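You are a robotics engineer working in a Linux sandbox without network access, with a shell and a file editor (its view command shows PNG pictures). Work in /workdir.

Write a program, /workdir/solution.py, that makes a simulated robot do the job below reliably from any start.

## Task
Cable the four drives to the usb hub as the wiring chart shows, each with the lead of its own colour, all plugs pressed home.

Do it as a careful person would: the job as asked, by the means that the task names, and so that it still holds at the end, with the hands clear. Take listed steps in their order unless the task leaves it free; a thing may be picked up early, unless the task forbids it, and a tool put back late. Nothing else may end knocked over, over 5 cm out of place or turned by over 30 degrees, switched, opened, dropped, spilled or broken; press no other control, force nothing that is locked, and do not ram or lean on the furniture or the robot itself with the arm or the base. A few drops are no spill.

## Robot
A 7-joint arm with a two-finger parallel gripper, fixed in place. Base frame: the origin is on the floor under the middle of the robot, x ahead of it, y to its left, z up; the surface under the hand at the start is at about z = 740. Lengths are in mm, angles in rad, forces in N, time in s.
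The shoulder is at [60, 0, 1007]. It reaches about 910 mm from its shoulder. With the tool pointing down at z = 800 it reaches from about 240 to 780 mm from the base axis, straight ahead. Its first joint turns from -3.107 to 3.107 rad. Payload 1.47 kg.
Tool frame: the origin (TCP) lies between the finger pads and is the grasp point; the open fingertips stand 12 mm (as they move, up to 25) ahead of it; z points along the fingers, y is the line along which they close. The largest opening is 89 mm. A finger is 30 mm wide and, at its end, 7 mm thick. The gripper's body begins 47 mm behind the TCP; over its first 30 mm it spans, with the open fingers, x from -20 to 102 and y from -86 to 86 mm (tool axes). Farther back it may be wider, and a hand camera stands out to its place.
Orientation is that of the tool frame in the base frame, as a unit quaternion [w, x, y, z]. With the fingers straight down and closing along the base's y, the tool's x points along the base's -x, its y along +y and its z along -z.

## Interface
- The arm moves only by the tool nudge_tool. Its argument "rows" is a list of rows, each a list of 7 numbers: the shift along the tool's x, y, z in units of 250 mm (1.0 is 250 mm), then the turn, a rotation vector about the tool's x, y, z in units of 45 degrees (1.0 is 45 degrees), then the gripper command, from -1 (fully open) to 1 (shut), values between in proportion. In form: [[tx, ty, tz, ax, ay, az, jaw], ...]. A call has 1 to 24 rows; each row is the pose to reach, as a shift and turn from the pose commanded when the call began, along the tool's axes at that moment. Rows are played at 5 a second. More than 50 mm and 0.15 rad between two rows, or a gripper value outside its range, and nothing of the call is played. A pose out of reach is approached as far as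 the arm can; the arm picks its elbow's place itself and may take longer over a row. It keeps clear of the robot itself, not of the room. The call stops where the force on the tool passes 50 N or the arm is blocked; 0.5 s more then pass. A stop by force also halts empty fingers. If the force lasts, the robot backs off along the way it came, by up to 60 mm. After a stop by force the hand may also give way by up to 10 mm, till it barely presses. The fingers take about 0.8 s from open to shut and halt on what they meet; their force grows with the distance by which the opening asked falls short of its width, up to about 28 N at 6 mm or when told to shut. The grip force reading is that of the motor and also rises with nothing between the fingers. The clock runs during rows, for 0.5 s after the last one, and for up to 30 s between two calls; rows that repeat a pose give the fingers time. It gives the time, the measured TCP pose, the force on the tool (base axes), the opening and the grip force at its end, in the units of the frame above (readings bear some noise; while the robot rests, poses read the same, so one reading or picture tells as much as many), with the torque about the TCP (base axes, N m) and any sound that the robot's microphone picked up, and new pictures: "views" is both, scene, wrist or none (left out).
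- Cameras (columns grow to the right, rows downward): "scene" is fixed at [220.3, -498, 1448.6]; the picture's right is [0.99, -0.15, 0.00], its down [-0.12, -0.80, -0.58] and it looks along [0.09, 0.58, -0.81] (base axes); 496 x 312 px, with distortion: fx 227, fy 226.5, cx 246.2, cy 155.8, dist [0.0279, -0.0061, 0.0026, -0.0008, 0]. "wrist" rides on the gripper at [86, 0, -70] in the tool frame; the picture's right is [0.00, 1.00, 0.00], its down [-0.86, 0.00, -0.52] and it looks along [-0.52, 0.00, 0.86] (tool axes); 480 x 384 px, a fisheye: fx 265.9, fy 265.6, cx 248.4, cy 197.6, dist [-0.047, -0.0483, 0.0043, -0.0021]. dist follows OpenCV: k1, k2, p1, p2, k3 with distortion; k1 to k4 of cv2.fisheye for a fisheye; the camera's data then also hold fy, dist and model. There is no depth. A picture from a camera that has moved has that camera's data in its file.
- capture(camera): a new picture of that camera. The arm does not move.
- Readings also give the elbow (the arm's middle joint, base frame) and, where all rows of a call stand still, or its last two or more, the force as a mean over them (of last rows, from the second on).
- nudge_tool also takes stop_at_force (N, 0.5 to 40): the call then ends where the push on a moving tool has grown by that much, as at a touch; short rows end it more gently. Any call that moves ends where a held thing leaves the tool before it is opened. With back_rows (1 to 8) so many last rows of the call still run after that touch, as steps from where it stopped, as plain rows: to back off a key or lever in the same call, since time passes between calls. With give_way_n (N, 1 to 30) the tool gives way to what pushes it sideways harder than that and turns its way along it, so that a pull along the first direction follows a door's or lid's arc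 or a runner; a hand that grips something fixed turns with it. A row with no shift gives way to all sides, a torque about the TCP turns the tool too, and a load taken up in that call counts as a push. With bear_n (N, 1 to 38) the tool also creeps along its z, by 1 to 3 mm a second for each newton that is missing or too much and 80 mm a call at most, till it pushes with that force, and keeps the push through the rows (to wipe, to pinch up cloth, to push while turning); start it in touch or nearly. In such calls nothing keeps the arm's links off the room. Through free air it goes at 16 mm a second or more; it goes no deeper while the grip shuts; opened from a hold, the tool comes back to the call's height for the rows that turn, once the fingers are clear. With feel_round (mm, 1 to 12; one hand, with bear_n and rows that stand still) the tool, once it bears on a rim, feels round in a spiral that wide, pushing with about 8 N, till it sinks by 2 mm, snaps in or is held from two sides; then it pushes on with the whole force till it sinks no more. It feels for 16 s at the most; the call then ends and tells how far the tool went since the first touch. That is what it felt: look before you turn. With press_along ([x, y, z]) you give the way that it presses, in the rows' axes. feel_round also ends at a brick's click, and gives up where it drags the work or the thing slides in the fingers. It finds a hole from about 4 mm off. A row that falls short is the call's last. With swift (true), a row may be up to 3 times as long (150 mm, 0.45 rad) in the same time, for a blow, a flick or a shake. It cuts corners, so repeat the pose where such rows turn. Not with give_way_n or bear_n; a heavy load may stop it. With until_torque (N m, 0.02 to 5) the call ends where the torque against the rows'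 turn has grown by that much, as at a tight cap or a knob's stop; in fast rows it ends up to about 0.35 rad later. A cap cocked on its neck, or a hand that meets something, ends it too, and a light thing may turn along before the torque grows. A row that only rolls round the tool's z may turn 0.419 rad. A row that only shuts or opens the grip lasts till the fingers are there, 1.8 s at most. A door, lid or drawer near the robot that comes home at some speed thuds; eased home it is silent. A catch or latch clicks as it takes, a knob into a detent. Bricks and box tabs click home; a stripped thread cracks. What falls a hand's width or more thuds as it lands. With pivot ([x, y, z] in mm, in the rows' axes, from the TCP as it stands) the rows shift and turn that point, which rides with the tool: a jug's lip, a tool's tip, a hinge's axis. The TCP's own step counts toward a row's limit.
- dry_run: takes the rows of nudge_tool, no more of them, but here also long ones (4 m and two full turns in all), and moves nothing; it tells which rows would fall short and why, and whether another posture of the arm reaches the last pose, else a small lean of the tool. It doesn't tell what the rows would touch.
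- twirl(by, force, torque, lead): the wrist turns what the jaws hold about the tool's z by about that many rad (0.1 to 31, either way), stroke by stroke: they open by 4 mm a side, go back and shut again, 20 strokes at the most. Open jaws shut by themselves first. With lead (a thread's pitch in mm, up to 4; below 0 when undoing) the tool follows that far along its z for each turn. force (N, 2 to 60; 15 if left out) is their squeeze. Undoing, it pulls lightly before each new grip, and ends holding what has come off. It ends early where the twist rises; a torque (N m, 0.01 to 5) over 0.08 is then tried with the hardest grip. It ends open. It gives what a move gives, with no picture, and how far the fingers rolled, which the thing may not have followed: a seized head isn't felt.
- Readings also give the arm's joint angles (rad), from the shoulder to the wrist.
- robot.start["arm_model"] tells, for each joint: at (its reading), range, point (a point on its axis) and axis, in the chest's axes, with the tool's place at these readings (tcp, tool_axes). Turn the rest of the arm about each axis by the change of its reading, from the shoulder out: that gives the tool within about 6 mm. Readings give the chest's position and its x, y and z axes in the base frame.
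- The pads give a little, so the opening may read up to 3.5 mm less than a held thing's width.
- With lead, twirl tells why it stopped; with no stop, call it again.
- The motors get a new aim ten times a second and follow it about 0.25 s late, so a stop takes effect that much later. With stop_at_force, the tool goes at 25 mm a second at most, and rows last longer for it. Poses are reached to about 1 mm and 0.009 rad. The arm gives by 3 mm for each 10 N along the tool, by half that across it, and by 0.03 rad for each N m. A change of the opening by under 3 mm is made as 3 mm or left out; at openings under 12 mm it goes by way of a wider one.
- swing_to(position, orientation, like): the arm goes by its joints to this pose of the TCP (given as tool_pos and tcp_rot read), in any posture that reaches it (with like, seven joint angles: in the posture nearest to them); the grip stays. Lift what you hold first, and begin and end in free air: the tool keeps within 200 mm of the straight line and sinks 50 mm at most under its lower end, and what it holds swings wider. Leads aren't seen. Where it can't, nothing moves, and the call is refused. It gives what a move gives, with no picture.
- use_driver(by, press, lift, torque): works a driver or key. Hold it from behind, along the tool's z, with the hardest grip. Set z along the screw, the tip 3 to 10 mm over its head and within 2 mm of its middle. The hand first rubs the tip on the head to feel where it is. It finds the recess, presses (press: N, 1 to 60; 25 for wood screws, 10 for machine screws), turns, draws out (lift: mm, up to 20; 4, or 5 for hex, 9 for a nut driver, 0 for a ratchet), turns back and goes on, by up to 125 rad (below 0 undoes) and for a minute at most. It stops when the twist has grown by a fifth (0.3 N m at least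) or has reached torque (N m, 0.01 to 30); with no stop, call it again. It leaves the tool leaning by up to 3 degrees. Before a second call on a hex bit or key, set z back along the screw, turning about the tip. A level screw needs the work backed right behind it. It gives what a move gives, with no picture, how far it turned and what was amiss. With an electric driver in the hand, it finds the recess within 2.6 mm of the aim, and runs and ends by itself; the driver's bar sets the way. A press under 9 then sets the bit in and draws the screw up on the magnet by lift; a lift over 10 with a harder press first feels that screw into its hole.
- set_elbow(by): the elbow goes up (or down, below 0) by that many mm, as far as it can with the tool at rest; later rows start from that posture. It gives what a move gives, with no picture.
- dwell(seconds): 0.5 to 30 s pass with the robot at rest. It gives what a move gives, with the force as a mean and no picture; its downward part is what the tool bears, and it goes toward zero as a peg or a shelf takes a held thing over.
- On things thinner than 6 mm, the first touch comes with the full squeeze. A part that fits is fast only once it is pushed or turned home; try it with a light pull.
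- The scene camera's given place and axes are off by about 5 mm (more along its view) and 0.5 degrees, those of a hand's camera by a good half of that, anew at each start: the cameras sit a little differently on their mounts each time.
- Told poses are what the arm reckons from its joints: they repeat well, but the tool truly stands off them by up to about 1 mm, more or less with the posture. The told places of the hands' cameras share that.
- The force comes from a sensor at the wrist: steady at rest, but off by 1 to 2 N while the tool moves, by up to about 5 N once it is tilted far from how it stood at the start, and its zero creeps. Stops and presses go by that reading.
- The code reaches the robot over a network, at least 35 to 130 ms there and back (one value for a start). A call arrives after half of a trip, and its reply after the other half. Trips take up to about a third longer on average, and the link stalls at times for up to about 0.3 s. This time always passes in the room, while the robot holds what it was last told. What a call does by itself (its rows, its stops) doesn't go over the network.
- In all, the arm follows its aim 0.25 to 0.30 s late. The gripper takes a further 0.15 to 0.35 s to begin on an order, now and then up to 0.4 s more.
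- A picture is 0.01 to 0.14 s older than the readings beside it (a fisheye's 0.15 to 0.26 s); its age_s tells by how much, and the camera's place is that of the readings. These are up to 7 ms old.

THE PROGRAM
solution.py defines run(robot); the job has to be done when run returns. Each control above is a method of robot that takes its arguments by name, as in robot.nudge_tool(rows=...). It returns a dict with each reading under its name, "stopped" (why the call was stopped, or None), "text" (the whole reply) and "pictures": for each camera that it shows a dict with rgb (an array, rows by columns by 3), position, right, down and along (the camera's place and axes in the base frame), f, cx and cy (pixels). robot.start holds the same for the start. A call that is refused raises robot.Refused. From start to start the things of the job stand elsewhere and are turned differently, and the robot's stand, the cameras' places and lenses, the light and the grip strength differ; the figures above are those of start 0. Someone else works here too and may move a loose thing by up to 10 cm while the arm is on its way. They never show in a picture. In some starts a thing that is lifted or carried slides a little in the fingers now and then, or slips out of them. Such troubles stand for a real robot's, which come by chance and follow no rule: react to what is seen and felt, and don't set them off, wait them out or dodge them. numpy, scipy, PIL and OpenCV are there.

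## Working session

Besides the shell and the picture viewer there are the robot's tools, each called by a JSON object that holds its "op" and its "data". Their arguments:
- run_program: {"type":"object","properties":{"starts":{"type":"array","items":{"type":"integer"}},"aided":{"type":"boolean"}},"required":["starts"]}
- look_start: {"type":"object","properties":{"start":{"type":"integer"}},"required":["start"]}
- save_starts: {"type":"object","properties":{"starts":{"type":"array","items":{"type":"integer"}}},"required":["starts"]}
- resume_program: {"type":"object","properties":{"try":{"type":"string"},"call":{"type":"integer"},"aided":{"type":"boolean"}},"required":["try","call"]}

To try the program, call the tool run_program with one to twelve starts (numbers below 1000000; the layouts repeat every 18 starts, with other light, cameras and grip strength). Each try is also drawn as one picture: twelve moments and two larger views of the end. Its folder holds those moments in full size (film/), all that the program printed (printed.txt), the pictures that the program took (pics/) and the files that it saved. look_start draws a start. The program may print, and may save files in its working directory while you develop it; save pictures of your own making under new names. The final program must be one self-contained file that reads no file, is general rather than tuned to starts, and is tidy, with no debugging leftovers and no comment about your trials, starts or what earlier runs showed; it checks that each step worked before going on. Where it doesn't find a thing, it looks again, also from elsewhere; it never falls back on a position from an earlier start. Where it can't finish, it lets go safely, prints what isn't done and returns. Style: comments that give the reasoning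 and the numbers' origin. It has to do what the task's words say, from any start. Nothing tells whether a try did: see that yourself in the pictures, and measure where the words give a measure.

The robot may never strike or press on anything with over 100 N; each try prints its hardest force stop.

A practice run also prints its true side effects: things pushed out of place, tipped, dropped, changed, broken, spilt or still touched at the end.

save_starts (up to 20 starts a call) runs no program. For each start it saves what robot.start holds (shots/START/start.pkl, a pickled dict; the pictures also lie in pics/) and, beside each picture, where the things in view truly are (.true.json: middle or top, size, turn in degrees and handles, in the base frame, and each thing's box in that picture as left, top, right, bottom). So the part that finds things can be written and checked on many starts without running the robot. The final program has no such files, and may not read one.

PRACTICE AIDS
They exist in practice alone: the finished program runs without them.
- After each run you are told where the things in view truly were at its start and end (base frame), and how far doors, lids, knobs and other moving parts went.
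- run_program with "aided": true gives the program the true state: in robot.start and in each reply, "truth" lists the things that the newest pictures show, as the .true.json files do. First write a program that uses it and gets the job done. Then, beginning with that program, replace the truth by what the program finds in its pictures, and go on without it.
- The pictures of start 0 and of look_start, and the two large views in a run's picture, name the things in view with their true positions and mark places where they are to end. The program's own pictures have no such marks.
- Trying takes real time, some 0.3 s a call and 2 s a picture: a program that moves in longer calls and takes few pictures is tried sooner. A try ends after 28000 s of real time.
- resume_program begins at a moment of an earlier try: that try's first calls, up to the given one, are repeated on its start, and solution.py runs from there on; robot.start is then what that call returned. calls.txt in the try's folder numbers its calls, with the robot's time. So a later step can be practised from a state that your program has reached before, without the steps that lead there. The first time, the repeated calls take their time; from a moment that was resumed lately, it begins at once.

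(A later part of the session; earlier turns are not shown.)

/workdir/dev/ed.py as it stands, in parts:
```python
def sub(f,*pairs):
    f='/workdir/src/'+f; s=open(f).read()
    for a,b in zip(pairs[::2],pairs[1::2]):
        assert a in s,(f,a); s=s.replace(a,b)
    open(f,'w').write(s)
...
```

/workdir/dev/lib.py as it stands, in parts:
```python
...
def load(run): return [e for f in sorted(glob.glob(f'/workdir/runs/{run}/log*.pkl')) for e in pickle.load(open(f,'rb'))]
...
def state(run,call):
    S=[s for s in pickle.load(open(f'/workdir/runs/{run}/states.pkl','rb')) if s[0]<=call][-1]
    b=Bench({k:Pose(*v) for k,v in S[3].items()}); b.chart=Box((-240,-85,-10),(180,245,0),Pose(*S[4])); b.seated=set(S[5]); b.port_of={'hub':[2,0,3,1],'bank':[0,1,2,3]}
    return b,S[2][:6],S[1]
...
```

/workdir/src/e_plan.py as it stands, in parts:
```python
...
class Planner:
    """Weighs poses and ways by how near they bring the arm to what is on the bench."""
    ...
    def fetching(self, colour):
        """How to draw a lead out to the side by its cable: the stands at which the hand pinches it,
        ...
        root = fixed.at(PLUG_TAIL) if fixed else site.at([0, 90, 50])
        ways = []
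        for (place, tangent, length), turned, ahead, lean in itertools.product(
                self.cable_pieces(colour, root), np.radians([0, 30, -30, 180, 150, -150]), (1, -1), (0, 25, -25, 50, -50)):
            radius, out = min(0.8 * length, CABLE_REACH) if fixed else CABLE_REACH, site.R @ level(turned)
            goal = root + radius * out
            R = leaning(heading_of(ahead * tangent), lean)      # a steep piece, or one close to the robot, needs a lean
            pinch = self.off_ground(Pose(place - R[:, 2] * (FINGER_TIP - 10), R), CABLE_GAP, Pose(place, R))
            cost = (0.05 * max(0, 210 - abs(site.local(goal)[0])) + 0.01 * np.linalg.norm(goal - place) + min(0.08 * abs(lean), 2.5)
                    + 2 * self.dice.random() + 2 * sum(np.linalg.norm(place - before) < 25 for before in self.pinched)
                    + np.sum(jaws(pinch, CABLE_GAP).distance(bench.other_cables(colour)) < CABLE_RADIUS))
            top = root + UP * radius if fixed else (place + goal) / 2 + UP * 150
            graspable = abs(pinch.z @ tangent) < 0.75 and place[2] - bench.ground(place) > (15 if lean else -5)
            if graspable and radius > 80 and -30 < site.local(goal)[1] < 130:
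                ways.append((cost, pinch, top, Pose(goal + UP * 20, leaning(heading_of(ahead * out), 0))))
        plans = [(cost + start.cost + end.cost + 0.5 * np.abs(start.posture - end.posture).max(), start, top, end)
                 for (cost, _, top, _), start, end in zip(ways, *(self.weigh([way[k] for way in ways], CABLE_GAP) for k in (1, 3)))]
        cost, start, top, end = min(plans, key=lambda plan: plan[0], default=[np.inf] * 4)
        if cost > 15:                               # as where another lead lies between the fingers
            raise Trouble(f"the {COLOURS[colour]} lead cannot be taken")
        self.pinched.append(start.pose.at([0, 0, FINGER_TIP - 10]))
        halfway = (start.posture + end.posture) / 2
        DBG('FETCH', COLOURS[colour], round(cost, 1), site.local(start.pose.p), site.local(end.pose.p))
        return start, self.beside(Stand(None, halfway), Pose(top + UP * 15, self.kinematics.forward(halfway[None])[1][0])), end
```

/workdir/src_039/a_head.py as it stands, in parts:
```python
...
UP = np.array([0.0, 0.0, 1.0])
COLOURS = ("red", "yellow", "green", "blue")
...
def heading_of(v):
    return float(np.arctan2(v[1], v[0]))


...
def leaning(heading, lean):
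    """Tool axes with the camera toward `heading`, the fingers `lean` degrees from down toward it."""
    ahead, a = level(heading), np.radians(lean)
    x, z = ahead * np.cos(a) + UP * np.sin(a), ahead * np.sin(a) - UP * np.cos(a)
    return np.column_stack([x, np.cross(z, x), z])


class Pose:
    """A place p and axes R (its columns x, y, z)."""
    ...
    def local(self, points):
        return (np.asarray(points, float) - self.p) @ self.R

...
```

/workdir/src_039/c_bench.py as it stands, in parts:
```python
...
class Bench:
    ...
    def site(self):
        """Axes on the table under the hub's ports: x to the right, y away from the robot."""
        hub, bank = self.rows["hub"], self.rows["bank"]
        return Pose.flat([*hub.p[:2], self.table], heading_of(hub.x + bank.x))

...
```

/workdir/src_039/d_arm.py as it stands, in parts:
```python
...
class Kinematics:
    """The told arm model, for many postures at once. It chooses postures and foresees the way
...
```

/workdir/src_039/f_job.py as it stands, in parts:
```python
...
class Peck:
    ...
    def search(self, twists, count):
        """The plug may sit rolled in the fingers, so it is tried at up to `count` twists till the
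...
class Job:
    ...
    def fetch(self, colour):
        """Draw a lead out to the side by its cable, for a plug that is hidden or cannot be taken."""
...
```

```bash
cd /workdir; export OMP_NUM_THREADS=1; cat > dev/t48.py <<'EOF'
exec(open('/workdir/dev/lib.py').read())
C=pickle.load(open('v/fetch.pkl','rb'))
def DBG(*a):
    if a[0]=='FETCH': print('   ',*a[2:],end=' ')
for run_,call,c in [('046_start319',804,0),('046_start319',1043,0),('046_start319',1357,0),('046_start319',1643,0),('032_start112',1029,0)]:
    K=Kinematics(pickle.load(open(f'/workdir/runs/{run_}/start.pkl','rb')))
    b,_,_=state(run_,call); b.cables,b.port_of=C[run_,call]
    P=Planner(K,b); print(run_,call)
    for k in range(5):
        try: r=P.fetching(c); print('z',r[0].pose.z@b.site.R, r[0].posture, np.abs(r[0].posture-r[2].posture).max().round(1))
        except Trouble as e: print('   ',e)
EOF
python3 dev/t48.py
```

```text
046_start319 804
    8.8 [104.5 -40.5 141.3] [126.8   1.  102. ] z [ 0.  0. -1.] [-0.2 -0.6  0.   2.9  0.   0.9  2.2] 0.7
    9.6 [104.2 -61.5  88.9] [172.9   1.  102. ] z [ 0.8  0.1 -0.6] [ 0.4 -0.2  0.1  2.9 -0.9  1.1 -0.5] 1.8
    10.4 [ 79.1 -32.1 157.3] [101.2   1.  102. ] z [ 0.  0. -1.] [-0.1 -0.6  0.   2.8  0.   1.  -1.5] 0.3
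    11.6 [104.5 -40.5 141.3] [112.6  53.9 102. ] z [ 0.  0. -1.] [-0.2 -0.6  0.   2.9  0.   0.9 -1. ] 1.2
    12.1 [104.2 -61.5  88.9] [152.5  76.9 102. ] z [ 0.8  0.1 -0.6] [ 0.4 -0.2  0.1  2.9 -0.9  1.1 -0.5] 1.4
046_start319 1043
    10.0 [ 93.3 -40.6 161.6] [113.2   1.  102. ] z [ 0.  0. -1.] [-0.1 -0.7  0.   2.8  0.   1.   2.2] 0.6
    11.4 [ 93.3 -40.6 161.6] [113.2   1.  102. ] z [ 0.  0. -1.] [-0.1 -0.7  0.   2.8  0.   1.   2.2] 0.6
    11.2 [108.8 -59.   71.2] [153.4   1.  102. ] z [-0.7  0.3 -0.6] [-0.7 -0.1 -0.1  2.9  0.9  1.1  0.5] 2.2
    12.2 [ 91.7 -50.7  96.3] [133.2   1.  102. ] z [ 0.7 -0.4 -0.6] [ 0.4  0.1 -0.1  2.5 -0.5  1.4  2.8] 4.5
    13.7 [ 93.3 -40.6 161.6] [100.8  47.1 102. ] z [ 0.  0. -1.] [-0.1 -0.7  0.   2.8  0.   1.  -1. ] 1.1
046_start319 1357
    7.9 [107.7  -6.7 135.3] [104.  49. 102.] z [ 0.  0. -1.] [-0.2 -0.5  0.   2.8  0.   0.8 -1.3] 0.8
    9.9 [107.7  -6.7 135.3] [116.9   1.  102. ] z [ 0.  0. -1.] [-0.2 -0.5  0.   2.8  0.   0.8 -1.3] 0.4
    9.5 [104.6 -18.1  84.8] [158.9   1.  102. ] z [ 0.4  0.  -0.9] [-0.  -0.3  0.1  2.8 -0.6  0.8 -1. ] 2.3
    11.8 [104.6 -18.1  84.8] [140.4  70.  102. ] z [ 0.4  0.  -0.9] [-0.  -0.3  0.1  2.8 -0.6  0.8 -1. ] 1.9
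    12.2 [ 93.9  -3.7 135.5] [105.6   1.  102. ] z [ 0.  0. -1.] [-0.1 -0.5  0.   2.8  0.   0.8  1.7] 0.2
046_start319 1643
    8.2 [ 99.8 -10.6 134.1] [112.2   1.  102. ] z [ 0.  0. -1.] [-0.1 -0.5  0.   2.8  0.   0.8 -1.2] 0.4
    9.2 [ 97.9 -20.6  89.1] [151.6   1.  102. ] z [ 0.4 -0.  -0.9] [ 0.  -0.3  0.1  2.8 -0.5  0.9 -0.8] 2.2
    10.3 [ 99.8 -10.6 134.1] [112.2   1.  102. ] z [ 0.  0. -1.] [-0.1 -0.5  0.   2.8  0.   0.8  2. ] 0.4
    11.6 [ 94.7 -18.9  79. ] [160.1   1.  102. ] z [ 0.4 -0.1 -0.9] [ 0.1 -0.2  0.1  2.7 -0.5  0.9 -0.7] 2.1
    12.5 [ 99.8 -10.6 134.1] [112.2   1.  102. ] z [ 0.  0. -1.] [-0.1 -0.5  0.   2.8  0.   0.8 -1.2] 0.4
032_start112 1029
    8.0 [-80.7 -29.8  80.5] [-119.4   -1.   102. ] z [ 0.  0. -1.] [ 0.5 -0.2 -0.   2.8  0.   0.6  1.3] 0.8
    9.6 [-80.7 -29.8  80.5] [-119.4   -1.   102. ] z [ 0.  0. -1.] [ 0.5 -0.2 -0.   2.8  0.   0.6  1.3] 0.8
    10.6 [-99.4 -49.1  54. ] [-140.5   -1.   102. ] z [ 0.5  0.6 -0.6] [ 1.   0.1  0.   2.7 -1.1  1.  -0.4] 1.1
    11.1 [-80.7 -29.8  80.5] [-119.4   -1.   102. ] z [ 0.  0. -1.] [ 0.5 -0.2 -0.   2.8  0.   0.6 -1.8] 0.8
    10.9 [-43.    9.8 125.5] [-51.1  40.6 102. ] z [ 0.  0. -1.] [ 0.3 -0.3 -0.   2.7  0.   0.8  1.4] 1.1
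```

```bash
cd /workdir; export OMP_NUM_THREADS=1; python3 - <<'EOF'
exec(open('dev/ed.py').read())
sub('e_plan.py',
'''                ways.append((cost, pinch, top, Pose(goal + UP * 20, leaning(heading_of(ahead * out), 0))))
''','''                outward = leaning(heading_of(out * (tangent @ pinch.x)), 0)     # so the free end points away from the bench
                ways.append((cost, pinch, top, Pose(goal + UP * 20, outward)))
''',
'''            cost = (0.05 * max(0, 210 - abs(site.local(goal)[0])) + 0.01 * np.linalg.norm(goal - place) + min(0.08 * abs(lean), 2.5)
                    + 2 * self.dice.random() + 2 * sum(np.linalg.norm(place - before) < 25 for before in self.pinched)
''','''            cost = (0.05 * max(0, 210 - abs(site.local(goal)[0])) + 0.01 * np.linalg.norm(goal - place)
                    + min(0.08 * abs(lean), 2.5) + 2 * self.dice.random()
                    + 2 * sum(np.linalg.norm(place - before) < 25 for before in self.pinched)
''')
EOF
cat > dev/x7.py <<'EOF'

# test of fetching with a strong lean
_adv = Job.advance
def _advance(self):
    if len(self.bench.seated) == 1 and len(self.planner.pinched) < 2 and not getattr(self, 'gave_up', 0):
        colour = min(self.bench.seated)[0]; DBG('DO forced fetch', COLOURS[colour])
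        w = self.planner.weigh
        def weigh(poses, gap, cable_cost=0.006, first=[1]):
            S = w(poses, gap, cable_cost)
            if first[0]:
                for s in S: s.cost += 8 * (s.pose.z[2] < -0.8) - 3
            first[0] = 0
            return S
        self.planner.weigh = weigh
        try: return self.fetch(colour)
        except Trouble as e:
            self.gave_up = 'cannot' in str(e); raise
        finally: self.planner.weigh = w
    if len(self.bench.seated) >= 2: raise SystemError('enough')
    return _adv(self)
Job.advance = _advance
EOF
dev/build.sh dev/x7.py
```

```text
2187 solution.py
```

{"op": "run_program", "data": {"starts": [306,312,313,315,320,323], "aided": true}}

```text
start 306: the program ran to its end; ended at 557 s after 301 calls; force stops 0; side effects: none; picture: runs/048_start306/film.png
truly, at the start (base frame, mm): red usb lead middle [381.0, -289.0, 743.0]; red usb plug middle [270.0, -180.0, 744.0], turned -130.0 degrees; red usb plug middle [509.0, -378.0, 744.0], turned -130.0 degrees; yellow usb lead middle [614.0, -19.0, 743.0]; yellow usb plug middle [524.0, 108.0, 744.0], turned -149.0 degrees; yellow usb plug middle [682.0, -159.0, 744.0], turned -149.0 degrees; green usb lead middle [555.0, -93.0, 743.0]; green usb plug middle [447.0, 18.0, 744.0], turned -141.0 degrees; green usb plug middle [644.0, -221.0, 744.0], turned -141.0 degrees; blue usb lead middle [322.0, -333.0, 743.0]; blue usb plug middle [206.0, -229.0, 744.0], turned -127.0 degrees; blue usb plug middle [453.0, -416.0, 744.0], turned -127.0 degrees; usb hub middle [405.0, -122.0, 764.0], turned -135.0 degrees; drive bank middle [480.0, -233.0, 785.0], turned -139.0 degrees
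truly, at the end (base frame, mm): red usb lead middle [381.0, -289.0, 743.0]; red usb plug middle [270.0, -180.0, 744.0], turned -130.0 degrees; red usb plug middle [509.0, -378.0, 744.0], turned -130.0 degrees; yellow usb lead middle [497.0, -131.0, 873.0]; yellow usb plug middle [448.0, -74.0, 801.0], turned 135.0 degrees; yellow usb plug middle [474.0, -195.0, 843.0], turned 130.0 degrees; green usb lead middle [555.0, -93.0, 743.0]; green usb plug middle [447.0, 18.0, 744.0], turned -141.0 degrees; green usb plug middle [644.0, -221.0, 744.0], turned -141.0 degrees; blue usb lead middle [322.0, -333.0, 743.0]; blue usb plug middle [206.0, -229.0, 744.0], turned -127.0 degrees; blue usb plug middle [453.0, -416.0, 744.0], turned -127.0 degrees; usb hub middle [405.0, -122.0, 764.0], turned -135.0 degrees; drive bank middle [480.0, -233.0, 785.0], turned -139.0 degrees
truly, parts that move: brown card box left front ear turns from 90 (shut) to 0 (open) degrees: -0 at the start, -0 to -0 on the way, -0 at the end; door lever turns from 0 (shut) to 40 (open) degrees: -0 at the start, -0 to -0 on the way, -0 at the end; brown card box left side turns from 90 (shut) to 0 (open) degrees: 0 at the start, 0 to 0 on the way, 0 at the end; brown card box left back ear turns from 90 (shut) to 0 (open) degrees: 0 at the start, 0 to 0 on the way, 0 at the end; brown card box left lid wing turns from 90 (shut) to 0 (open) degrees: 0 at the start, 0 to 0 on the way, 0 at the end
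CRASH
real 687 cpu 74

start 312: the program ran to its end; ended at 531 s after 296 calls; force stops 0; side effects: none; picture: runs/048_start312/film.png
truly, at the start (base frame, mm): red usb lead middle [393.0, 371.0, 743.0]; red usb plug middle [266.0, 281.0, 744.0], turned -50.0 degrees; red usb plug middle [504.0, 480.0, 744.0], turned -50.0 degrees; yellow usb lead middle [167.0, 633.0, 743.0]; yellow usb plug middle [55.0, 525.0, 744.0], turned -51.0 degrees; yellow usb plug middle [294.0, 722.0, 744.0], turned -50.0 degrees; green usb lead middle [222.0, 533.0, 743.0]; green usb plug middle [137.0, 403.0, 744.0], turned -38.0 degrees; green usb plug middle [326.0, 648.0, 744.0], turned -38.0 degrees; blue usb lead middle [499.0, 338.0, 743.0]; blue usb plug middle [404.0, 216.0, 744.0], turned -33.0 degrees; blue usb plug middle [574.0, 475.0, 744.0], turned -33.0 degrees; usb hub middle [270.0, 411.0, 764.0], turned -45.0 degrees; drive bank middle [366.0, 505.0, 785.0], turned -43.0 degrees; power pack middle [580.0, 297.0, 753.0], turned 49.0 degrees
truly, at the end (base frame, mm): red usb lead middle [393.0, 371.0, 743.0]; red usb plug middle [266.0, 281.0, 744.0], turned -50.0 degrees; red usb plug middle [504.0, 480.0, 744.0], turned -50.0 degrees; yellow usb lead middle [167.0, 633.0, 743.0]; yellow usb plug middle [55.0, 525.0, 744.0], turned -51.0 degrees; yellow usb plug middle [294.0, 722.0, 744.0], turned -50.0 degrees; green usb lead middle [222.0, 533.0, 743.0]; green usb plug middle [137.0, 403.0, 744.0], turned -38.0 degrees; green usb plug middle [326.0, 648.0, 744.0], turned -38.0 degrees; blue usb lead middle [334.0, 464.0, 865.0]; blue usb plug middle [391.0, 440.0, 844.0], turned -134.0 degrees; blue usb plug middle [252.0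, 423.0, 801.0], turned 47.0 degrees; drive bank middle [366.0, 505.0, 785.0], turned -43.0 degrees; power pack middle [580.0, 297.0, 753.0], turned 49.0 degrees; usb hub middle [270.0, 411.0, 764.0], turned -45.0 degrees; brown card box left back ear middle [650.0, 258.0, 741.0], turned to 0.0 degrees (shut 90.0, open 0.0)
truly, parts that move: brown card box left side turns from 90 (shut) to 0 (open) degrees: 0 at the start, 0 to 0 on the way, 0 at the end; brown card box left front ear turns from 90 (shut) to 0 (open) degrees: -0 at the start, -0 to -0 on the way, -0 at the end; door lever turns from 0 (shut) to 40 (open) degrees: -0 at the start, -0 to -0 on the way, -0 at the end; brown card box left back ear turns from 90 (shut) to 0 (open) degrees: 0 at the start, 0 to 0 on the way, 0 at the end; brown card box left lid wing turns from 90 (shut) to 0 (open) degrees: 0 at the start, 0 to 0 on the way, 0 at the end; brown card box inner wall turns from 90 (shut) to 0 (open) degrees: 0 at the start, 0 to 0 on the way, 0 at the end; brown card box wall top turns from 90 (shut) to 0 (open) degrees: -0 at the start, -0 to -0 on the way, -0 at the end
CRASH
real 639 cpu 64

start 313: the program ran to its end; ended at 894 s after 516 calls; force stops 0; side effects: none; picture: runs/048_start313/film.png
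truly, at the start (base frame, mm): red usb lead middle [447.0, -150.0, 743.0]; red usb plug middle [311.0, -82.0, 744.0], turned -108.0 degrees; red usb plug middle [596.0, -174.0, 744.0], turned -95.0 degrees; yellow usb lead middle [436.0, 247.0, 743.0]; yellow usb plug middle [280.0, 242.0, 744.0], turned -93.0 degrees; yellow usb plug middle [590.0, 228.0, 744.0], turned -93.0 degrees; green usb lead middle [419.0, 150.0, 744.0]; green usb plug middle [277.0, 108.0, 744.0], turned -69.0 degrees; green usb plug middle [576.0, 153.0, 744.0], turned -83.0 degrees; blue usb lead middle [450.0, -138.0, 744.0]; blue usb plug middle [295.0, -131.0, 744.0], turned -88.0 degrees; blue usb plug middle [605.0, -121.0, 744.0], turned -89.0 degrees; drive bank middle [511.0, 36.0, 785.0], turned -92.0 degrees; usb hub middle [379.0, 47.0, 764.0], turned -93.0 degrees; wiring chart middle [758.0, 84.0, 873.0], turned -92.0 degrees; power pack middle [520.0, -250.0, 753.0], turned 4.0 degrees
truly, at the end (base frame, mm): red usb lead middle [447.0, -150.0, 743.0]; red usb plug middle [311.0, -82.0, 744.0], turned -108.0 degrees; red usb plug middle [596.0, -174.0, 744.0], turned -95.0 degrees; yellow usb lead middle [428.0, 118.0, 881.0]; yellow usb plug middle [378.0, 111.0, 801.0], turned -1.0 degrees; yellow usb plug middle [479.0, 58.0, 843.0], turned 178.0 degrees; green usb lead middle [419.0, 148.0, 744.0]; green usb plug middle [277.0, 107.0, 744.0], turned -69.0 degrees; green usb plug middle [577.0, 152.0, 744.0], turned -80.0 degrees; blue usb lead middle [450.0, -138.0, 744.0]; blue usb plug middle [295.0, -131.0, 744.0], turned -88.0 degrees; blue usb plug middle [605.0, -121.0, 744.0], turned -89.0 degrees; usb hub middle [379.0, 47.0, 764.0], turned -93.0 degrees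; drive bank middle [511.0, 36.0, 785.0], turned -92.0 degrees; wiring chart middle [758.0, 84.0, 873.0], turned -92.0 degrees; power pack middle [520.0, -250.0, 753.0], turned 4.0 degrees
truly, parts that move: brown card box left back ear turns from 90 (shut) to 0 (open) degrees: 0 at the start, 0 to 0 on the way, 0 at the end; brown card box left side turns from 90 (shut) to 0 (open) degrees: 0 at the start, 0 to 0 on the way, 0 at the end; brown card box left front ear turns from 90 (shut) to 0 (open) degrees: -0 at the start, -0 to -0 on the way, -0 at the end; door lever turns from 0 (shut) to 40 (open) degrees: -0 at the start, -0 to -0 on the way, -0 at the end; brown card box front wall turns from 90 (shut) to 0 (open) degrees: -0 at the start, -0 to -0 on the way, -0 at the end; brown card box left lid wing turns from 90 (shut) to 0 (open) degrees: 0 at the start, 0 to 0 on the way, 0 at the end
Trying again: the fingers are 0 mm apart, not 6 mm as on a plug.
Trying again: the fingers are 3 mm apart, not 6 mm as on a plug.
Trying again: the fingers are 4 mm apart, not 6 mm as on a plug.
CRASH
real 1001 cpu 126

start 315: the program ran to its end; ended at 538 s after 306 calls; force stops 0; side effects: none; picture: runs/048_start315/film.png
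truly, at the start (base frame, mm): red usb lead middle [379.0, 324.0, 743.0]; red usb plug middle [258.0, 226.0, 744.0], turned -46.0 degrees; red usb plug middle [482.0, 440.0, 744.0], turned -46.0 degrees; yellow usb lead middle [142.0, 593.0, 743.0]; yellow usb plug middle [63.0, 458.0, 744.0], turned -35.0 degrees; yellow usb plug middle [240.0, 713.0, 744.0], turned -35.0 degrees; green usb lead middle [194.0, 535.0, 743.0]; green usb plug middle [94.0, 416.0, 744.0], turned -45.0 degrees; green usb plug middle [312.0, 636.0, 744.0], turned -45.0 degrees; blue usb lead middle [425.0, 294.0, 743.0]; blue usb plug middle [296.0, 208.0, 744.0], turned -52.0 degrees; blue usb plug middle [538.0, 401.0, 744.0], turned -52.0 degrees; drive bank middle [315.0, 467.0, 785.0], turned -43.0 degrees; power pack middle [544.0, 262.0, 753.0], turned 49.0 degrees; usb hub middle [215.0, 372.0, 764.0], turned -46.0 degrees; brown card box left side middle [547.0, 156.0, 741.0], turned to 0.0 degrees (shut 90.0, open 0.0)
truly, at the end (base frame, mm): red usb lead middle [379.0, 324.0, 743.0]; red usb plug middle [258.0, 226.0, 744.0], turned -46.0 degrees; red usb plug middle [482.0, 440.0, 744.0], turned -46.0 degrees; yellow usb lead middle [204.0, 455.0, 889.0]; yellow usb plug middle [168.0, 415.0, 801.0], turned -135.0 degrees; yellow usb plug middle [278.0, 457.0, 843.0], turned -134.0 degrees; green usb lead middle [199.0, 531.0, 743.0]; green usb plug middle [94.0, 415.0, 744.0], turned -47.0 degrees; green usb plug middle [314.0, 636.0, 744.0], turned -39.0 degrees; blue usb lead middle [425.0, 294.0, 743.0]; blue usb plug middle [296.0, 208.0, 744.0], turned -52.0 degrees; blue usb plug middle [538.0, 401.0, 744.0], turned -52.0 degrees; power pack middle [544.0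, 262.0, 753.0], turned 49.0 degrees; brown card box left front ear middle [478.0, 87.0, 741.0], turned to -0.0 degrees (shut 90.0, open 0.0); brown card box left side middle [547.0, 156.0, 741.0], turned to 0.0 degrees (shut 90.0, open 0.0); usb hub middle [215.0, 372.0, 764.0], turned -46.0 degrees
truly, parts that move: brown card box left side turns from 90 (shut) to 0 (open) degrees: 0 at the start, 0 to 0 on the way, 0 at the end; brown card box left front ear turns from 90 (shut) to 0 (open) degrees: -0 at the start, -0 to -0 on the way, -0 at the end; brown card box left back ear turns from 90 (shut) to 0 (open) degrees: 0 at the start, 0 to 0 on the way, 0 at the end
CRASH
real 703 cpu 82

start 320: the program ran to its end; ended at 1759 s after 1006 calls; force stops 0; side effects: none; picture: runs/048_start320/film.png
truly, at the start (base frame, mm): red usb lead middle [481.0, -131.0, 743.0]; red usb plug middle [326.0, -119.0, 744.0], turned -90.0 degrees; red usb plug middle [636.0, -117.0, 744.0], turned -90.0 degrees; yellow usb lead middle [489.0, 185.0, 743.0]; yellow usb plug middle [334.0, 179.0, 744.0], turned -92.0 degrees; yellow usb plug middle [643.0, 166.0, 744.0], turned -92.0 degrees; green usb lead middle [467.0, 121.0, 743.0]; green usb plug middle [311.0, 113.0, 744.0], turned -92.0 degrees; green usb plug middle [621.0, 103.0, 744.0], turned -92.0 degrees; blue usb lead middle [458.0, -213.0, 743.0]; blue usb plug middle [303.0, -226.0, 744.0], turned -81.0 degrees; blue usb plug middle [609.0, -176.0, 744.0], turned -81.0 degrees; usb hub middle [358.0, -4.0, 764.0], turned -91.0 degrees; drive bank middle [505.0, -1.0, 785.0], turned -85.0 degrees; door lever middle [89.0, 522.0, 1021.0], turned to -0.0 degrees (shut 0.0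, open 40.0)
truly, at the end (base frame, mm): red usb lead middle [481.0, -131.0, 743.0]; red usb plug middle [326.0, -119.0, 744.0], turned -90.0 degrees; red usb plug middle [636.0, -117.0, 744.0], turned -90.0 degrees; yellow usb lead middle [471.0, 102.0, 825.0]; yellow usb plug middle [464.0, 20.0, 846.0], turned -172.0 degrees; green usb lead middle [468.0, 113.0, 743.0]; green usb plug middle [311.0, 113.0, 744.0], turned -95.0 degrees; green usb plug middle [624.0, 102.0, 744.0], turned -85.0 degrees; blue usb lead middle [372.0, -90.0, 803.0]; blue usb plug middle [370.0, -230.0, 747.0], turned 9.0 degrees; blue usb plug middle [355.0, 16.0, 801.0], turned -1.0 degrees; brown card box left front ear middle [349.0, -377.0, 741.0], turned to -0.0 degrees (shut 90.0, open 0.0); brown card box left side middle [447.0, -377.0, 741.0], turned to 0.0 degrees (shut 90.0, open 0.0); power pack middle [520.0, -300.0, 753.0], turned 4.0 degrees; brown card box wall top middle [327.0, -495.0, 741.0], turned to -0.0 degrees (shut 90.0, open 0.0); brown card box inner wall middle [302.0, -495.0, 741.0], turned to 0.0 degrees (shut 90.0, open 0.0)
truly, parts that move: door lever turns from 0 (shut) to 40 (open) degrees: -0 at the start, -0 to -0 on the way, -0 at the end; brown card box left back ear turns from 90 (shut) to 0 (open) degrees: 0 at the start, 0 to 0 on the way, 0 at the end; brown card box left side turns from 90 (shut) to 0 (open) degrees: 0 at the start, 0 to 0 on the way, 0 at the end; brown card box left front ear turns from 90 (shut) to 0 (open) degrees: -0 at the start, -0 to -0 on the way, -0 at the end; brown card box left lid wing turns from 90 (shut) to 0 (open) degrees: 0 at the start, 0 to 0 on the way, 0 at the end; brown card box wall top turns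 from 90 (shut) to 0 (open) degrees: -0 at the start, -0 to -0 on the way, -0 at the end; brown card box inner wall turns from 90 (shut) to 0 (open) degrees: 0 at the start, 0 to 0 on the way, 0 at the end; brown card box front wall turns from 90 (shut) to 0 (open) degrees: -0 at the start, -0 to -0 on the way, -0 at the end
Trying again: a move ended early (stopped in row 1: the force on the tool changed by as much as was asked; the commanded pose now lies on the row's line, as far along as the tool got).
Trying again: a move ended early (stopped in row 1: the force on the tool changed by as much as was asked; the commanded pose now lies on the row's line, as far along as the tool got).
Trying again: the plug has tipped over in the fingers.
Trying again: the plug has tipped over in the fingers.
Trying again: a move ended early (stopped in row 1: the force on the tool changed by as much as was asked; the commanded pose now lies on the row's line, as far along as the tool got).
Trying again: a move ended early (stopped in row 1: the force on the tool changed by as much as was asked; the commanded pose now lies on the row's line, as far along as the tool got).
Trying again: a move ended early (stopped in row 1: the force on the tool changed by as much as was asked; the commanded pose now lies on the row's line, as far along as the tool got).
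Trying again: a move ended early (stopped in row 1: the force on the tool changed by as much as was asked; the commanded pose now lies on the row's line, as far along as the tool got).
Trying again: a move ended early (stopped in row 1: the force on the tool changed by as much as was asked; the commanded pose now lies on the row's line, as far along as the tool got).
A view was left out: a pose is out of reach.
Trying again: the fingers are 3 mm apart, not 6 mm as on a plug.
CRASH
real 1914 cpu 206

start 323: the program ran to its end; ended at 747 s after 465 calls; force stops 1, the hardest at 74 N; side effects: none; picture: runs/048_start323/film.png
truly, at the start (base frame, mm): red usb lead middle [472.0, 355.0, 743.0]; red usb plug middle [353.0, 253.0, 744.0], turned -45.0 degrees; red usb plug middle [572.0, 473.0, 744.0], turned -45.0 degrees; yellow usb lead middle [268.0, 621.0, 743.0]; yellow usb plug middle [159.0, 509.0, 744.0], turned -49.0 degrees; yellow usb plug middle [393.0, 713.0, 744.0], turned -49.0 degrees; green usb lead middle [278.0, 538.0, 743.0]; green usb plug middle [190.0, 410.0, 744.0], turned -39.0 degrees; green usb plug middle [386.0, 650.0, 744.0], turned -39.0 degrees; blue usb lead middle [525.0, 316.0, 743.0]; blue usb plug middle [399.0, 225.0, 744.0], turned -50.0 degrees; blue usb plug middle [635.0, 426.0, 744.0], turned -50.0 degrees; usb hub middle [328.0, 400.0, 764.0], turned -44.0 degrees; drive bank middle [423.0, 501.0, 785.0], turned -45.0 degrees; power pack middle [650.0, 297.0, 753.0], turned 49.0 degrees; brown card box left front ear middle [584.0, 122.0, 741.0], turned to -0.0 degrees (shut 90.0, open 0.0)
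truly, at the end (base frame, mm): red usb lead middle [471.0, 355.0, 743.0]; red usb plug middle [353.0, 254.0, 744.0], turned -42.0 degrees; red usb plug middle [572.0, 473.0, 744.0], turned -45.0 degrees; yellow usb lead middle [268.0, 621.0, 743.0]; yellow usb plug middle [159.0, 509.0, 744.0], turned -49.0 degrees; yellow usb plug middle [393.0, 713.0, 744.0], turned -49.0 degrees; green usb lead middle [278.0, 538.0, 743.0]; green usb plug middle [190.0, 410.0, 744.0], turned -39.0 degrees; green usb plug middle [386.0, 650.0, 744.0], turned -39.0 degrees; blue usb lead middle [365.0, 456.0, 880.0]; blue usb plug middle [444.0, 435.0, 843.0], turned 45.0 degrees; blue usb plug middle [310.0, 412.0, 801.0], turned 48.0 degrees; drive bank middle [423.0, 501.0, 785.0], turned -45.0 degrees; usb hub middle [328.0, 400.0, 764.0], turned -44.0 degrees; wiring chart middle [642.0, 670.0, 873.0], turned -48.0 degrees; power pack middle [650.0, 297.0, 753.0], turned 49.0 degrees
truly, parts that move: brown card box left front ear turns from 90 (shut) to 0 (open) degrees: -0 at the start, -0 to -0 on the way, -0 at the end; brown card box left side turns from 90 (shut) to 0 (open) degrees: 0 at the start, 0 to 0 on the way, 0 at the end; brown card box left back ear turns from 90 (shut) to 0 (open) degrees: 0 at the start, 0 to 0 on the way, 0 at the end; brown card box left lid wing turns from 90 (shut) to 0 (open) degrees: 0 at the start, 0 to 0 on the way, 0 at the end
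Trying again: the blue plug slipped: the fingers are 3 mm apart.
CRASH
real 973 cpu 83
```

```bash
cd /workdir; for s in 306 312 313 315 320 323; do echo "== $s $(grep -c enough runs/048_start$s/dbg.txt)"; grep -E "DO |TROUBLE|FETCH|inspected" runs/048_start$s/dbg.txt | grep -v forced | cut -c1-110; done
```

```text
== 306 2
[68] DO yellow bank N58/4a0 direct 3.0 way 1
[148]   inspected 2 0.82 err[-0.1 -0.2  0.1] tdip18 dip17 roll-0 
[150] FETCH yellow 1.4 [-186.4   70.3   28.1] [-205.6  104.1  144. ]
[192]   inspected 2 0.8 err[-0.8  0.4  0.7] tdip50 dip49 roll-0 
[194] FETCH yellow 2.1 [-166.    94.2   50.8] [-206.3  104.3  144. ]
[239]   inspected 2 0.76 err[-0.3  0.5  0.1] tdip81 dip81 roll-0 
[241] DO yellow hub N45/21a0 direct -17.2 way -1
== 312 2
[62] DO blue hub N58/4a0 direct 2.2 way -1
[134]   inspected 2 0.76 err[-0.3  0.6  1. ] tdip7 dip7 roll6 
[136] FETCH blue 3.8 [171.4   1.6  28.1] [163.5   0.2 102. ]
[177]   inspected 2 0.76 err[-0.9 -0.3  1.5] tdip49 dip49 roll3 
[179] FETCH blue 2.1 [168.2  -1.8  56.7] [182.2   0.2 102. ]
[222]   inspected 2 0.74 err[ 0.3 -2.2  1.5] tdip22 dip22 roll-58 
[224] DO blue bank N22/15a1 direct -13.4 way 1
== 313 2
[71] DO yellow bank N45/4a0 direct 3.9 way 1
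[160]   inspected 2 0.8 err[-0.2  0.5  0.5] tdip18 dip17 roll-0 
[162] FETCH yellow 1.1 [-195.1   69.1   33. ] [-210.2  104.5  144. ]
[203]   inspected 2 0.79 err[-0.9  0.   0.2] tdip74 dip73 roll-0 
[205] FETCH yellow 1.8 [-172.8   99.8   87.8] [-196.5  104.6  144. ]
[247]   inspected 2 0.82 err[-0.9 -0.2  1.2] tdip54 dip54 roll-0 
[249] DO yellow hub N60/24a0 direct -14.3 way -1
[278] TROUBLE the fingers are 0 mm apart, not 6 mm as on a plug 
[313]   inspected 2 0.79 err[-0.2  0.7  0.4] tdip51 dip50 roll1 
[315] DO yellow hub N45/21a0 direct -11.4 way -1
[340] TROUBLE the fingers are 3 mm apart, not 6 mm as on a plug 
[378]   inspected 2 0.77 err[-0.1  0.   1. ] tdip32 dip32 roll-1 
[380] DO yellow hub N68/8a0 direct -10.1 way 1
[411] TROUBLE the fingers are 4 mm apart, not 6 mm as on a plug 
[448]   inspected 2 0.83 err[0.4 0.7 0.6] tdip10 dip6 roll12 
[450] DO yellow hub N0/4b0 direct -9.4 way -1
== 315 2
[66] DO yellow bank N52/4a0 direct 2.7 way 1
[146]   inspected 2 0.74 err[0.2 0.3 0.6] tdip18 dip17 roll-0 
[148] FETCH yellow 1.3 [-197.2   58.4   31.6] [-207.1  109.9  144. ]
[187]   inspected 2 0.81 err[-0.5 -0.7  1. ] tdip43 dip42 roll36 
[189] FETCH yellow 2.8 [-152.7   74.5   94.2] [-184.   109.9  144. ]
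[230]   inspected 2 0.77 err[-1.   0.   0.9] tdip65 dip65 roll1 
[232] DO yellow hub N60/24a1 direct -15.3 way 1
== 320 2
[74] DO yellow bank N45/4a0 direct 4.1 way 1
[160]   inspected 2 0.71 err[ 0.8 -0.5  0.7] tdip18 dip16 roll-0 
[162] FETCH yellow 2.0 [-194.1   67.7   34.1] [-210.9  117.6  144. ]
[206]   inspected 2 0.68 err[-0.8  0.3 -0.1] tdip53 dip54 roll13 
[208] FETCH yellow 1.3 [-151.2  118.6   61.5] [-218.8  118.   144. ]
[211] TROUBLE a move ended early (stopped in row 1: the force on the tool changed by as much as was asked; the
[248]   inspected 2 0.75 err[-0.7 -0.   0.4] tdip53 dip54 roll15 
[250] DO yellow hub N60/24a0 direct -11.1 way -1
[253] TROUBLE a move ended early (stopped in row 1: the force on the tool changed by as much as was asked; the
[290]   inspected 2 0.67 err[-0.2 -0.1  0.1] tdip45 dip44 roll11 
[292] DO yellow hub N68/8a0 direct -11.8 way -1
[373] TROUBLE the plug has tipped over in the fingers 
[413]   inspected 2 0.77 err[-0.2 -0.1  0.5] tdip27 dip26 roll-43 
[415] DO yellow Pressbank N38/20a0 bank 0.2
[467]   inspected 2 0.81 err[-0.7 -0.5  0.1] tdip25 dip24 roll-42 
[469] DO yellow hub N52/4a0 direct -13.0 way -1
[546] TROUBLE the plug has tipped over in the fingers 
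[588]   inspected 2 0.75 err[-0.3 -0.2  0.7] tdip23 dip23 roll-29 
[590] DO yellow Pressbank N58/4a0 bank 0.1
[593] TROUBLE a move ended early (stopped in row 1: the force on the tool changed by as much as was asked; the
[627]   inspected 2 0.78 err[-0.5 -0.   1.2] tdip23 dip22 roll-25 
[629] DO yellow Pressbank N45/21a0 bank 1.1
[676]   inspected 2 0.75 err[-0.  -0.5  1. ] tdip23 dip23 roll-20 
[678] DO yellow hub N48/8a0 direct -11.5 way -1
[681] TROUBLE a move ended early (stopped in row 1: the force on the tool changed by as much as was asked; the
[726]   inspected 2 0.75 err[-0.  -0.   1.6] tdip26 dip27 roll-20 
[728] DO yellow hub N58/8a0 direct -9.7 way -1
[731] TROUBLE a move ended early (stopped in row 1: the force on the tool changed by as much as was asked; the
[767]   inspected 2 0.81 err[-1.  -0.1  1.3] tdip22 dip22 roll-32 
[769] DO yellow hub N58/4a0 direct -6.9 way -1
[772] TROUBLE a move ended early (stopped in row 1: the force on the tool changed by as much as was asked; the
[811]   inspected 2 0.79 err[ 0.6 -0.1  0.5] tdip19 dip19 roll-28 
[813] DO yellow hub N48/8a0 direct -5.5 way -1
[816] TROUBLE a move ended early (stopped in row 1: the force on the tool changed by as much as was asked; the
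[850] TROUBLE inspect a pose is out of reach
[850]   inspected 1 0.77 err[-0.3  0.6  1.1] tdip20 dip19 roll-33 
[852] DO yellow hub N58/8a0 direct -3.6 way -1
[876] TROUBLE the fingers are 3 mm apart, not 6 mm as on a plug 
[911]   inspected 2 0.75 err[-1.   0.2 -0.4] tdip7 dip7 roll80 
[913] DO blue hub N45/4a0 direct 4.2 way -1
[994]   inspected 2 0.74 err[ 0.2  1.4 -0.4] tdip7 dip9 roll76 
[1003]   inspected 2 0.73 err[ 0.3 -0.  -0.2] tdip10 dip9 roll0 
== 323 2
[65] DO blue hub N58/4a0 direct 2.0 way -1
[145]   inspected 2 0.74 err[0.5 0.4 0.1] tdip7 dip7 roll2 
[147] FETCH blue 4.3 [157.9   5.5  31.2] [154.7  -0.2 102. ]
[192]   inspected 2 0.7 err[-1.1  0.4 -1.1] tdip62 dip62 roll5 
[194] FETCH blue 1.6 [173.3 -20.9  28.1] [194.   -0.2 102. ]
[240]   inspected 2 0.66 err[-0.3  1.4  0.7] tdip84 dip84 roll0 
[242] DO blue bank N45/21a2 direct -16.9 way -1
[274] TROUBLE the blue plug slipped: the fingers are 3 mm apart 
[303]   inspected 2 0.72 err[-0.4  0.7 -0. ] tdip71 dip70 roll0 
[305] DO blue bank N60/24a2 direct -15.2 way -1
```

```bash
cd /workdir; grep -n -i -E "pass|50 N|force stop" runs/048_start323/trace.txt | cut -c1-260 | head; awk '{print}' runs/048_start323/trace.txt | python3 -c "
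import sys,re
for l in sys.stdin:
    m=re.search(r'F=\[([^\]]*)\]',l)
    if m and sum(float(x)**2 for x in m.group(1).split(','))**.5>44: print(l[:260])
"
```

```text
266:350 nudge t=611.0 p=[445.2, 433.5, 895.8] F=[-0.5, 0.8, 3.8] T=[0.04, 0.08, 0.03] gap=6.0 q=[0.4, 0.4, 0.3, 1.8, 0.5, 0.9, 1.4]  
353:437 nudge t=710.2 p=[445.1, 431.6, 884.0] F=[-1.4, -2.3, 2.6] T=[-0.04, 0.07, -0.03] gap=5.6 q=[0.5, 0.4, 0.3, 1.9, 0.6, 0.8, 1.4] snap stopped in row 3: the force on the tool passed its limit at 74 N (the 
```

```bash
cd /workdir; awk '$1>=431 && $1<=440' runs/048_start323/trace.txt | cut -c1-230; awk -F'[][]' '$2>=335 && $2<=445' runs/048_start323/dbg.txt | cut -c1-120 | tail -22; sed -n 89,215p src/d_arm.py
```

```text
431 nudge t=703.0 p=[445.1, 433.5, 890.6] F=[-2.7, -2.4, 10.9] T=[-0.15, 0.13, 0.0] gap=5.6 q=[0.5, 0.4, 0.2, 1.9, 0.6, 0.8, 1.5]  
432 nudge t=704.2 p=[444.9, 433.4, 890.4] F=[-2.9, -2.8, 15.4] T=[-0.15, 0.16, 0.01] gap=5.6 q=[0.5, 0.4, 0.2, 1.9, 0.6, 0.8, 1.5]  
433 nudge t=705.4 p=[444.9, 433.3, 890.4] F=[-3.6, -3.8, 21.0] T=[-0.17, 0.19, -0.01] gap=5.6 q=[0.5, 0.4, 0.2, 1.9, 0.6, 0.8, 1.4]  
434 nudge t=706.6 p=[445.0, 433.3, 890.4] F=[-5.4, -5.6, 27.2] T=[-0.23, 0.29, 0.01] gap=5.6 q=[0.5, 0.4, 0.2, 1.9, 0.6, 0.8, 1.4]  
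435 nudge t=707.8 p=[444.8, 433.1, 890.3] F=[-5.1, -5.7, 31.8] T=[-0.2, 0.28, -0.01] gap=5.6 q=[0.5, 0.4, 0.2, 1.9, 0.6, 0.8, 1.4]  
436 nudge t=709.0 p=[444.8, 433.2, 890.3] F=[-6.6, -8.4, 36.9] T=[-0.26, 0.33, -0.02] gap=5.6 q=[0.5, 0.4, 0.2, 1.9, 0.6, 0.8, 1.4]  
437 nudge t=710.2 p=[445.1, 431.6, 884.0] F=[-1.4, -2.3, 2.6] T=[-0.04, 0.07, -0.03] gap=5.6 q=[0.5, 0.4, 0.3, 1.9, 0.6, 0.8, 1.4] snap stopped in row 3: the force on the tool passed its limit at 74 N (the 
438 nudge t=711.4 p=[445.0, 431.6, 884.0] F=[-2.3, -3.5, 9.2] T=[-0.1, 0.12, 0.0] gap=5.6 q=[0.5, 0.4, 0.3, 1.9, 0.6, 0.8, 1.4]  
439 nudge t=712.4 p=[445.0, 431.6, 884.0] F=[-3.3, -4.6, 12.1] T=[-0.1, 0.16, -0.01] gap=5.6 q=[0.5, 0.4, 0.3, 1.9, 0.6, 0.8, 1.4]  
440 nudge t=713.2 p=[445.1, 431.6, 884.0] F=[-1.6, -2.7, 3.4] T=[-0.01, 0.04, -0.01] gap=5.6 q=[0.5, 0.4, 0.3, 1.9, 0.6, 0.8, 1.4]  
[399]      32 sink 1.7 [ 2.8 -5.8 31.6] 5.6 False
[400]     twist 0.0
[403]      12 sink 2.1 [ 1.4 -3.7 13. ] 5.6 False
[405]      22 sink 2.2 [ 2.  -4.3 21. ] 5.6 False
[407]      32 sink 2.6 [ 2.2 -6.5 32.5] 5.6 False
[409]      42.0 sink 2.7 [ 2.5 -9.5 41.5] 5.6 False
[410]     twist -0.12
[412]      12 sink 2.9 [ 0.2 -3.9 11.2] 5.6 False
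[414]      22 sink 2.9 [ 0.3 -6.  21.4] 5.6 False
[416]      32 sink 3.0 [ 0.5 -8.8 32. ] 5.6 False
[418]      42.0 sink 3.1 [  0.8 -10.6  41.9] 5.6 False
[419]     twist -0.24
[422]      12 sink 3.7 [-0.1 -3.6 11.5] 5.6 False
[424]      22 sink 4.0 [ 1.2 -7.3 23.7] 5.6 False
[426]      32 sink 4.0 [ 0.9 -9.7 32.4] 5.6 False
[428]      42.0 sink 4.3 [  0.9 -11.5  42. ] 5.6 False
[429]     twist -0.36
[431]      12 sink 4.3 [-0.2 -3.6 11.1] 5.6 False
[433]      22 sink 4.5 [ 0.2 -5.2 21.2] 5.6 False
[435]      32 sink 4.6 [ 0.4 -7.6 32. ] 5.6 False
[437]      42.0 sink 10.9 [ 0.7 -2.6  2.8] 5.6 True
[439]      after 10.9 [ 1.  -5.5 12.3] 5.6
class Arm:
    """The robot's controls in base-frame terms, with its newest readings. Rows count from the
    pose last commanded, `aim`, which under load lies well beyond the measured `pose`."""

    def __init__(self, robot):
        self.robot = robot
        self.jaw = -1.0
        self.snapped = False                        # a plug was heard to snap in
        self.pops = 0                               # so many were heard to come out
        self.tugged = False                         # the hand may have drawn plugs up in their ports
        self.idle = collections.deque(maxlen=30)    # see tare
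        self.zero = np.zeros((4, 3))
        self._read(robot.start, None)

    def _read(self, reply, aim):
        w, *xyz = reply["tcp_rot"]
        self.pose = Pose(reply["tool_pos"], Rotation.from_quat([*xyz, w]).as_matrix())
        self.joints = np.array(reply["joint angles"])
        self.sensed = np.array(reply["force"])
        fell_short = aim is None or np.linalg.norm(aim.p - self.pose.p) > 5 + 3 * GIVE * self.pull
        if aim and fell_short and not reply["stopped"]: DBG('  SHORT', aim.p - self.pose.p, self.force, reply["text"][:200].replace("\n", " "))
        self.aim = self.pose if fell_short or reply["stopped"] else aim
        self.gap = reply["finger_gap"]
        heard = str(reply.get("heard"))
        self.snapped |= "snap" in heard or "click" in heard
        self.pops += heard.count("pop")
        self.tugged |= "pop" in heard or self.force[2] < -LEAST_HOLD
        return reply["stopped"]

    @property
    def force(self):
        return self.sensed - np.r_[self.pose.z, 1] @ self.zero

    @property
    def pull(self):
        return float(np.linalg.norm(self.force))

    def tare(self):
        """Note that nothing touches the hand. The force sensor's zero creeps, and it changes with the
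        way the tool points, so it is fitted to the latest such readings (damped, while these are few)."""
        self.idle.append(np.r_[self.pose.z, 1, self.sensed])
        ways, sensed = np.hsplit(np.array(self.idle), [4])
        self.zero = np.linalg.solve(ways.T @ ways + 0.03 * np.eye(4), ways.T @ sensed)

    def _call(self, control, aim, **arguments):
        try:
            return self._read(control(**arguments), aim)
        except self.robot.Refused as refusal:
            raise Trouble(f"the robot refused a move: {refusal}") from None

    def follow(self, poses, **options):
        """One row for each pose; gives why the call was stopped, or None."""
        steps = [self.aim.inverse() @ pose for pose in poses]
        rows = [np.r_[step.p / 250, Rotation.from_matrix(step.R).as_rotvec() / (np.pi / 4), self.jaw].tolist()
                for step in steps]
        return self._call(self.robot.nudge_tool, poses[-1], rows=rows, **options)

    def move(self, goal, step=20.0, **options):
        """A straight move in rows of `step` mm."""
        shift, twist = goal.p - self.aim.p, Rotation.from_matrix(goal.R @ self.aim.R.T).as_rotvec()
        count = int(np.clip(np.ceil(max(np.linalg.norm(shift) / step, np.linalg.norm(twist) / 0.11)), 1, 24))
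        return self.follow([Pose(self.aim.p + share * shift, turn(share * twist) @ self.aim.R)
                            for share in np.arange(1, count + 1) / count], **options)

    def shift(self, by, step=20.0, **options):
        return self.move(self.aim.shifted(by), step, **options)

    def reach(self, goal):
        """A short move, with a correction where the joints' friction leaves the tool off the goal."""
        self.move(goal, step=8)
        for _ in range(2):
            if np.linalg.norm(self.pose.p - goal.p) > 0.5:
                self.shift(0.5 * (goal.p - self.pose.p))

    def touch(self, by, step=1.2):
        """Creep till something is felt; gives whether it was."""
        return bool(self.shift(by, step, stop_at_force=2))

    def push(self, force, free, line):
        """Push down in steps, up to `force` over the reading `free`, till a snap is heard. The arm
        gives sideways too, which would tilt the plug, so each step steers the tool back under the
        point `line`. Across the fingers the plug cannot tilt: that way the port may guide it. Gives
        whether the push stayed straight: a plug that buckles thrusts sideways, pries the fingers
        open, or lets them sink farther under that point than a port is deep."""
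        gap = self.gap
        for _ in range(14):
            load = self.force - free
            missing = force - load[2]
            if np.hypot(*load[:2]) > 4 + 0.2 * load[2] or abs(self.gap - gap) > 0.8 or (line - self.pose.p)[2] > MOST_SINK:
                return False
            if self.snapped or missing < 1.5:
                return True
            steering = 0.6 * (line - self.pose.p) + 0.2 * (load @ self.pose.y) * self.pose.y
            if self.shift([*np.clip(steering[:2], -1, 1), -min(4, GIVE * missing)], step=1.5):
                return False
        return True

    def ease(self):
        """Stop pushing."""
        self.move(self.pose, step=8)

    def swing_to(self, stand):
        """Go to a stand by the joints, or by rows where the robot finds no such way."""
        x, y, z, w = Rotation.from_matrix(stand.pose.R).as_quat().tolist()
        try:
            return self._call(self.robot.swing_to, stand.pose, position=stand.pose.p.tolist(), orientation=[w, x, y, z],
                              like=stand.posture.tolist())
        except Trouble:
            return self.move(stand.pose)

    def creep_to(self, stand, most_pull):
        """Go to a stand by feel. Rows let the elbow wander, so it is then brought back to the planned posture."""
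        for _ in range(6):                          # near full stretch a row may fall short, which ends the call
            stopped = self.move(stand.pose, stop_at_force=max(most_pull - self.pull, 3))
            passed = stopped and "force" in stopped and self.pull < 2       # a brief tug, or the sensor's own error
            if not passed and (stopped or np.linalg.norm(self.pose.p - stand.pose.p) < 10):
                break
        if not stopped and np.abs(self.joints - stand.posture)[:3].max() > 0.35:
            DBG('  elbow', self.joints, stand.posture)
            return self.swing_to(stand)
        return stopped

    def grip(self, gap):
        self.jaw = float(np.clip(1 - 2 * gap / FULL_GAP, -1, 1))
        return self.follow([self.aim] * 2)
```

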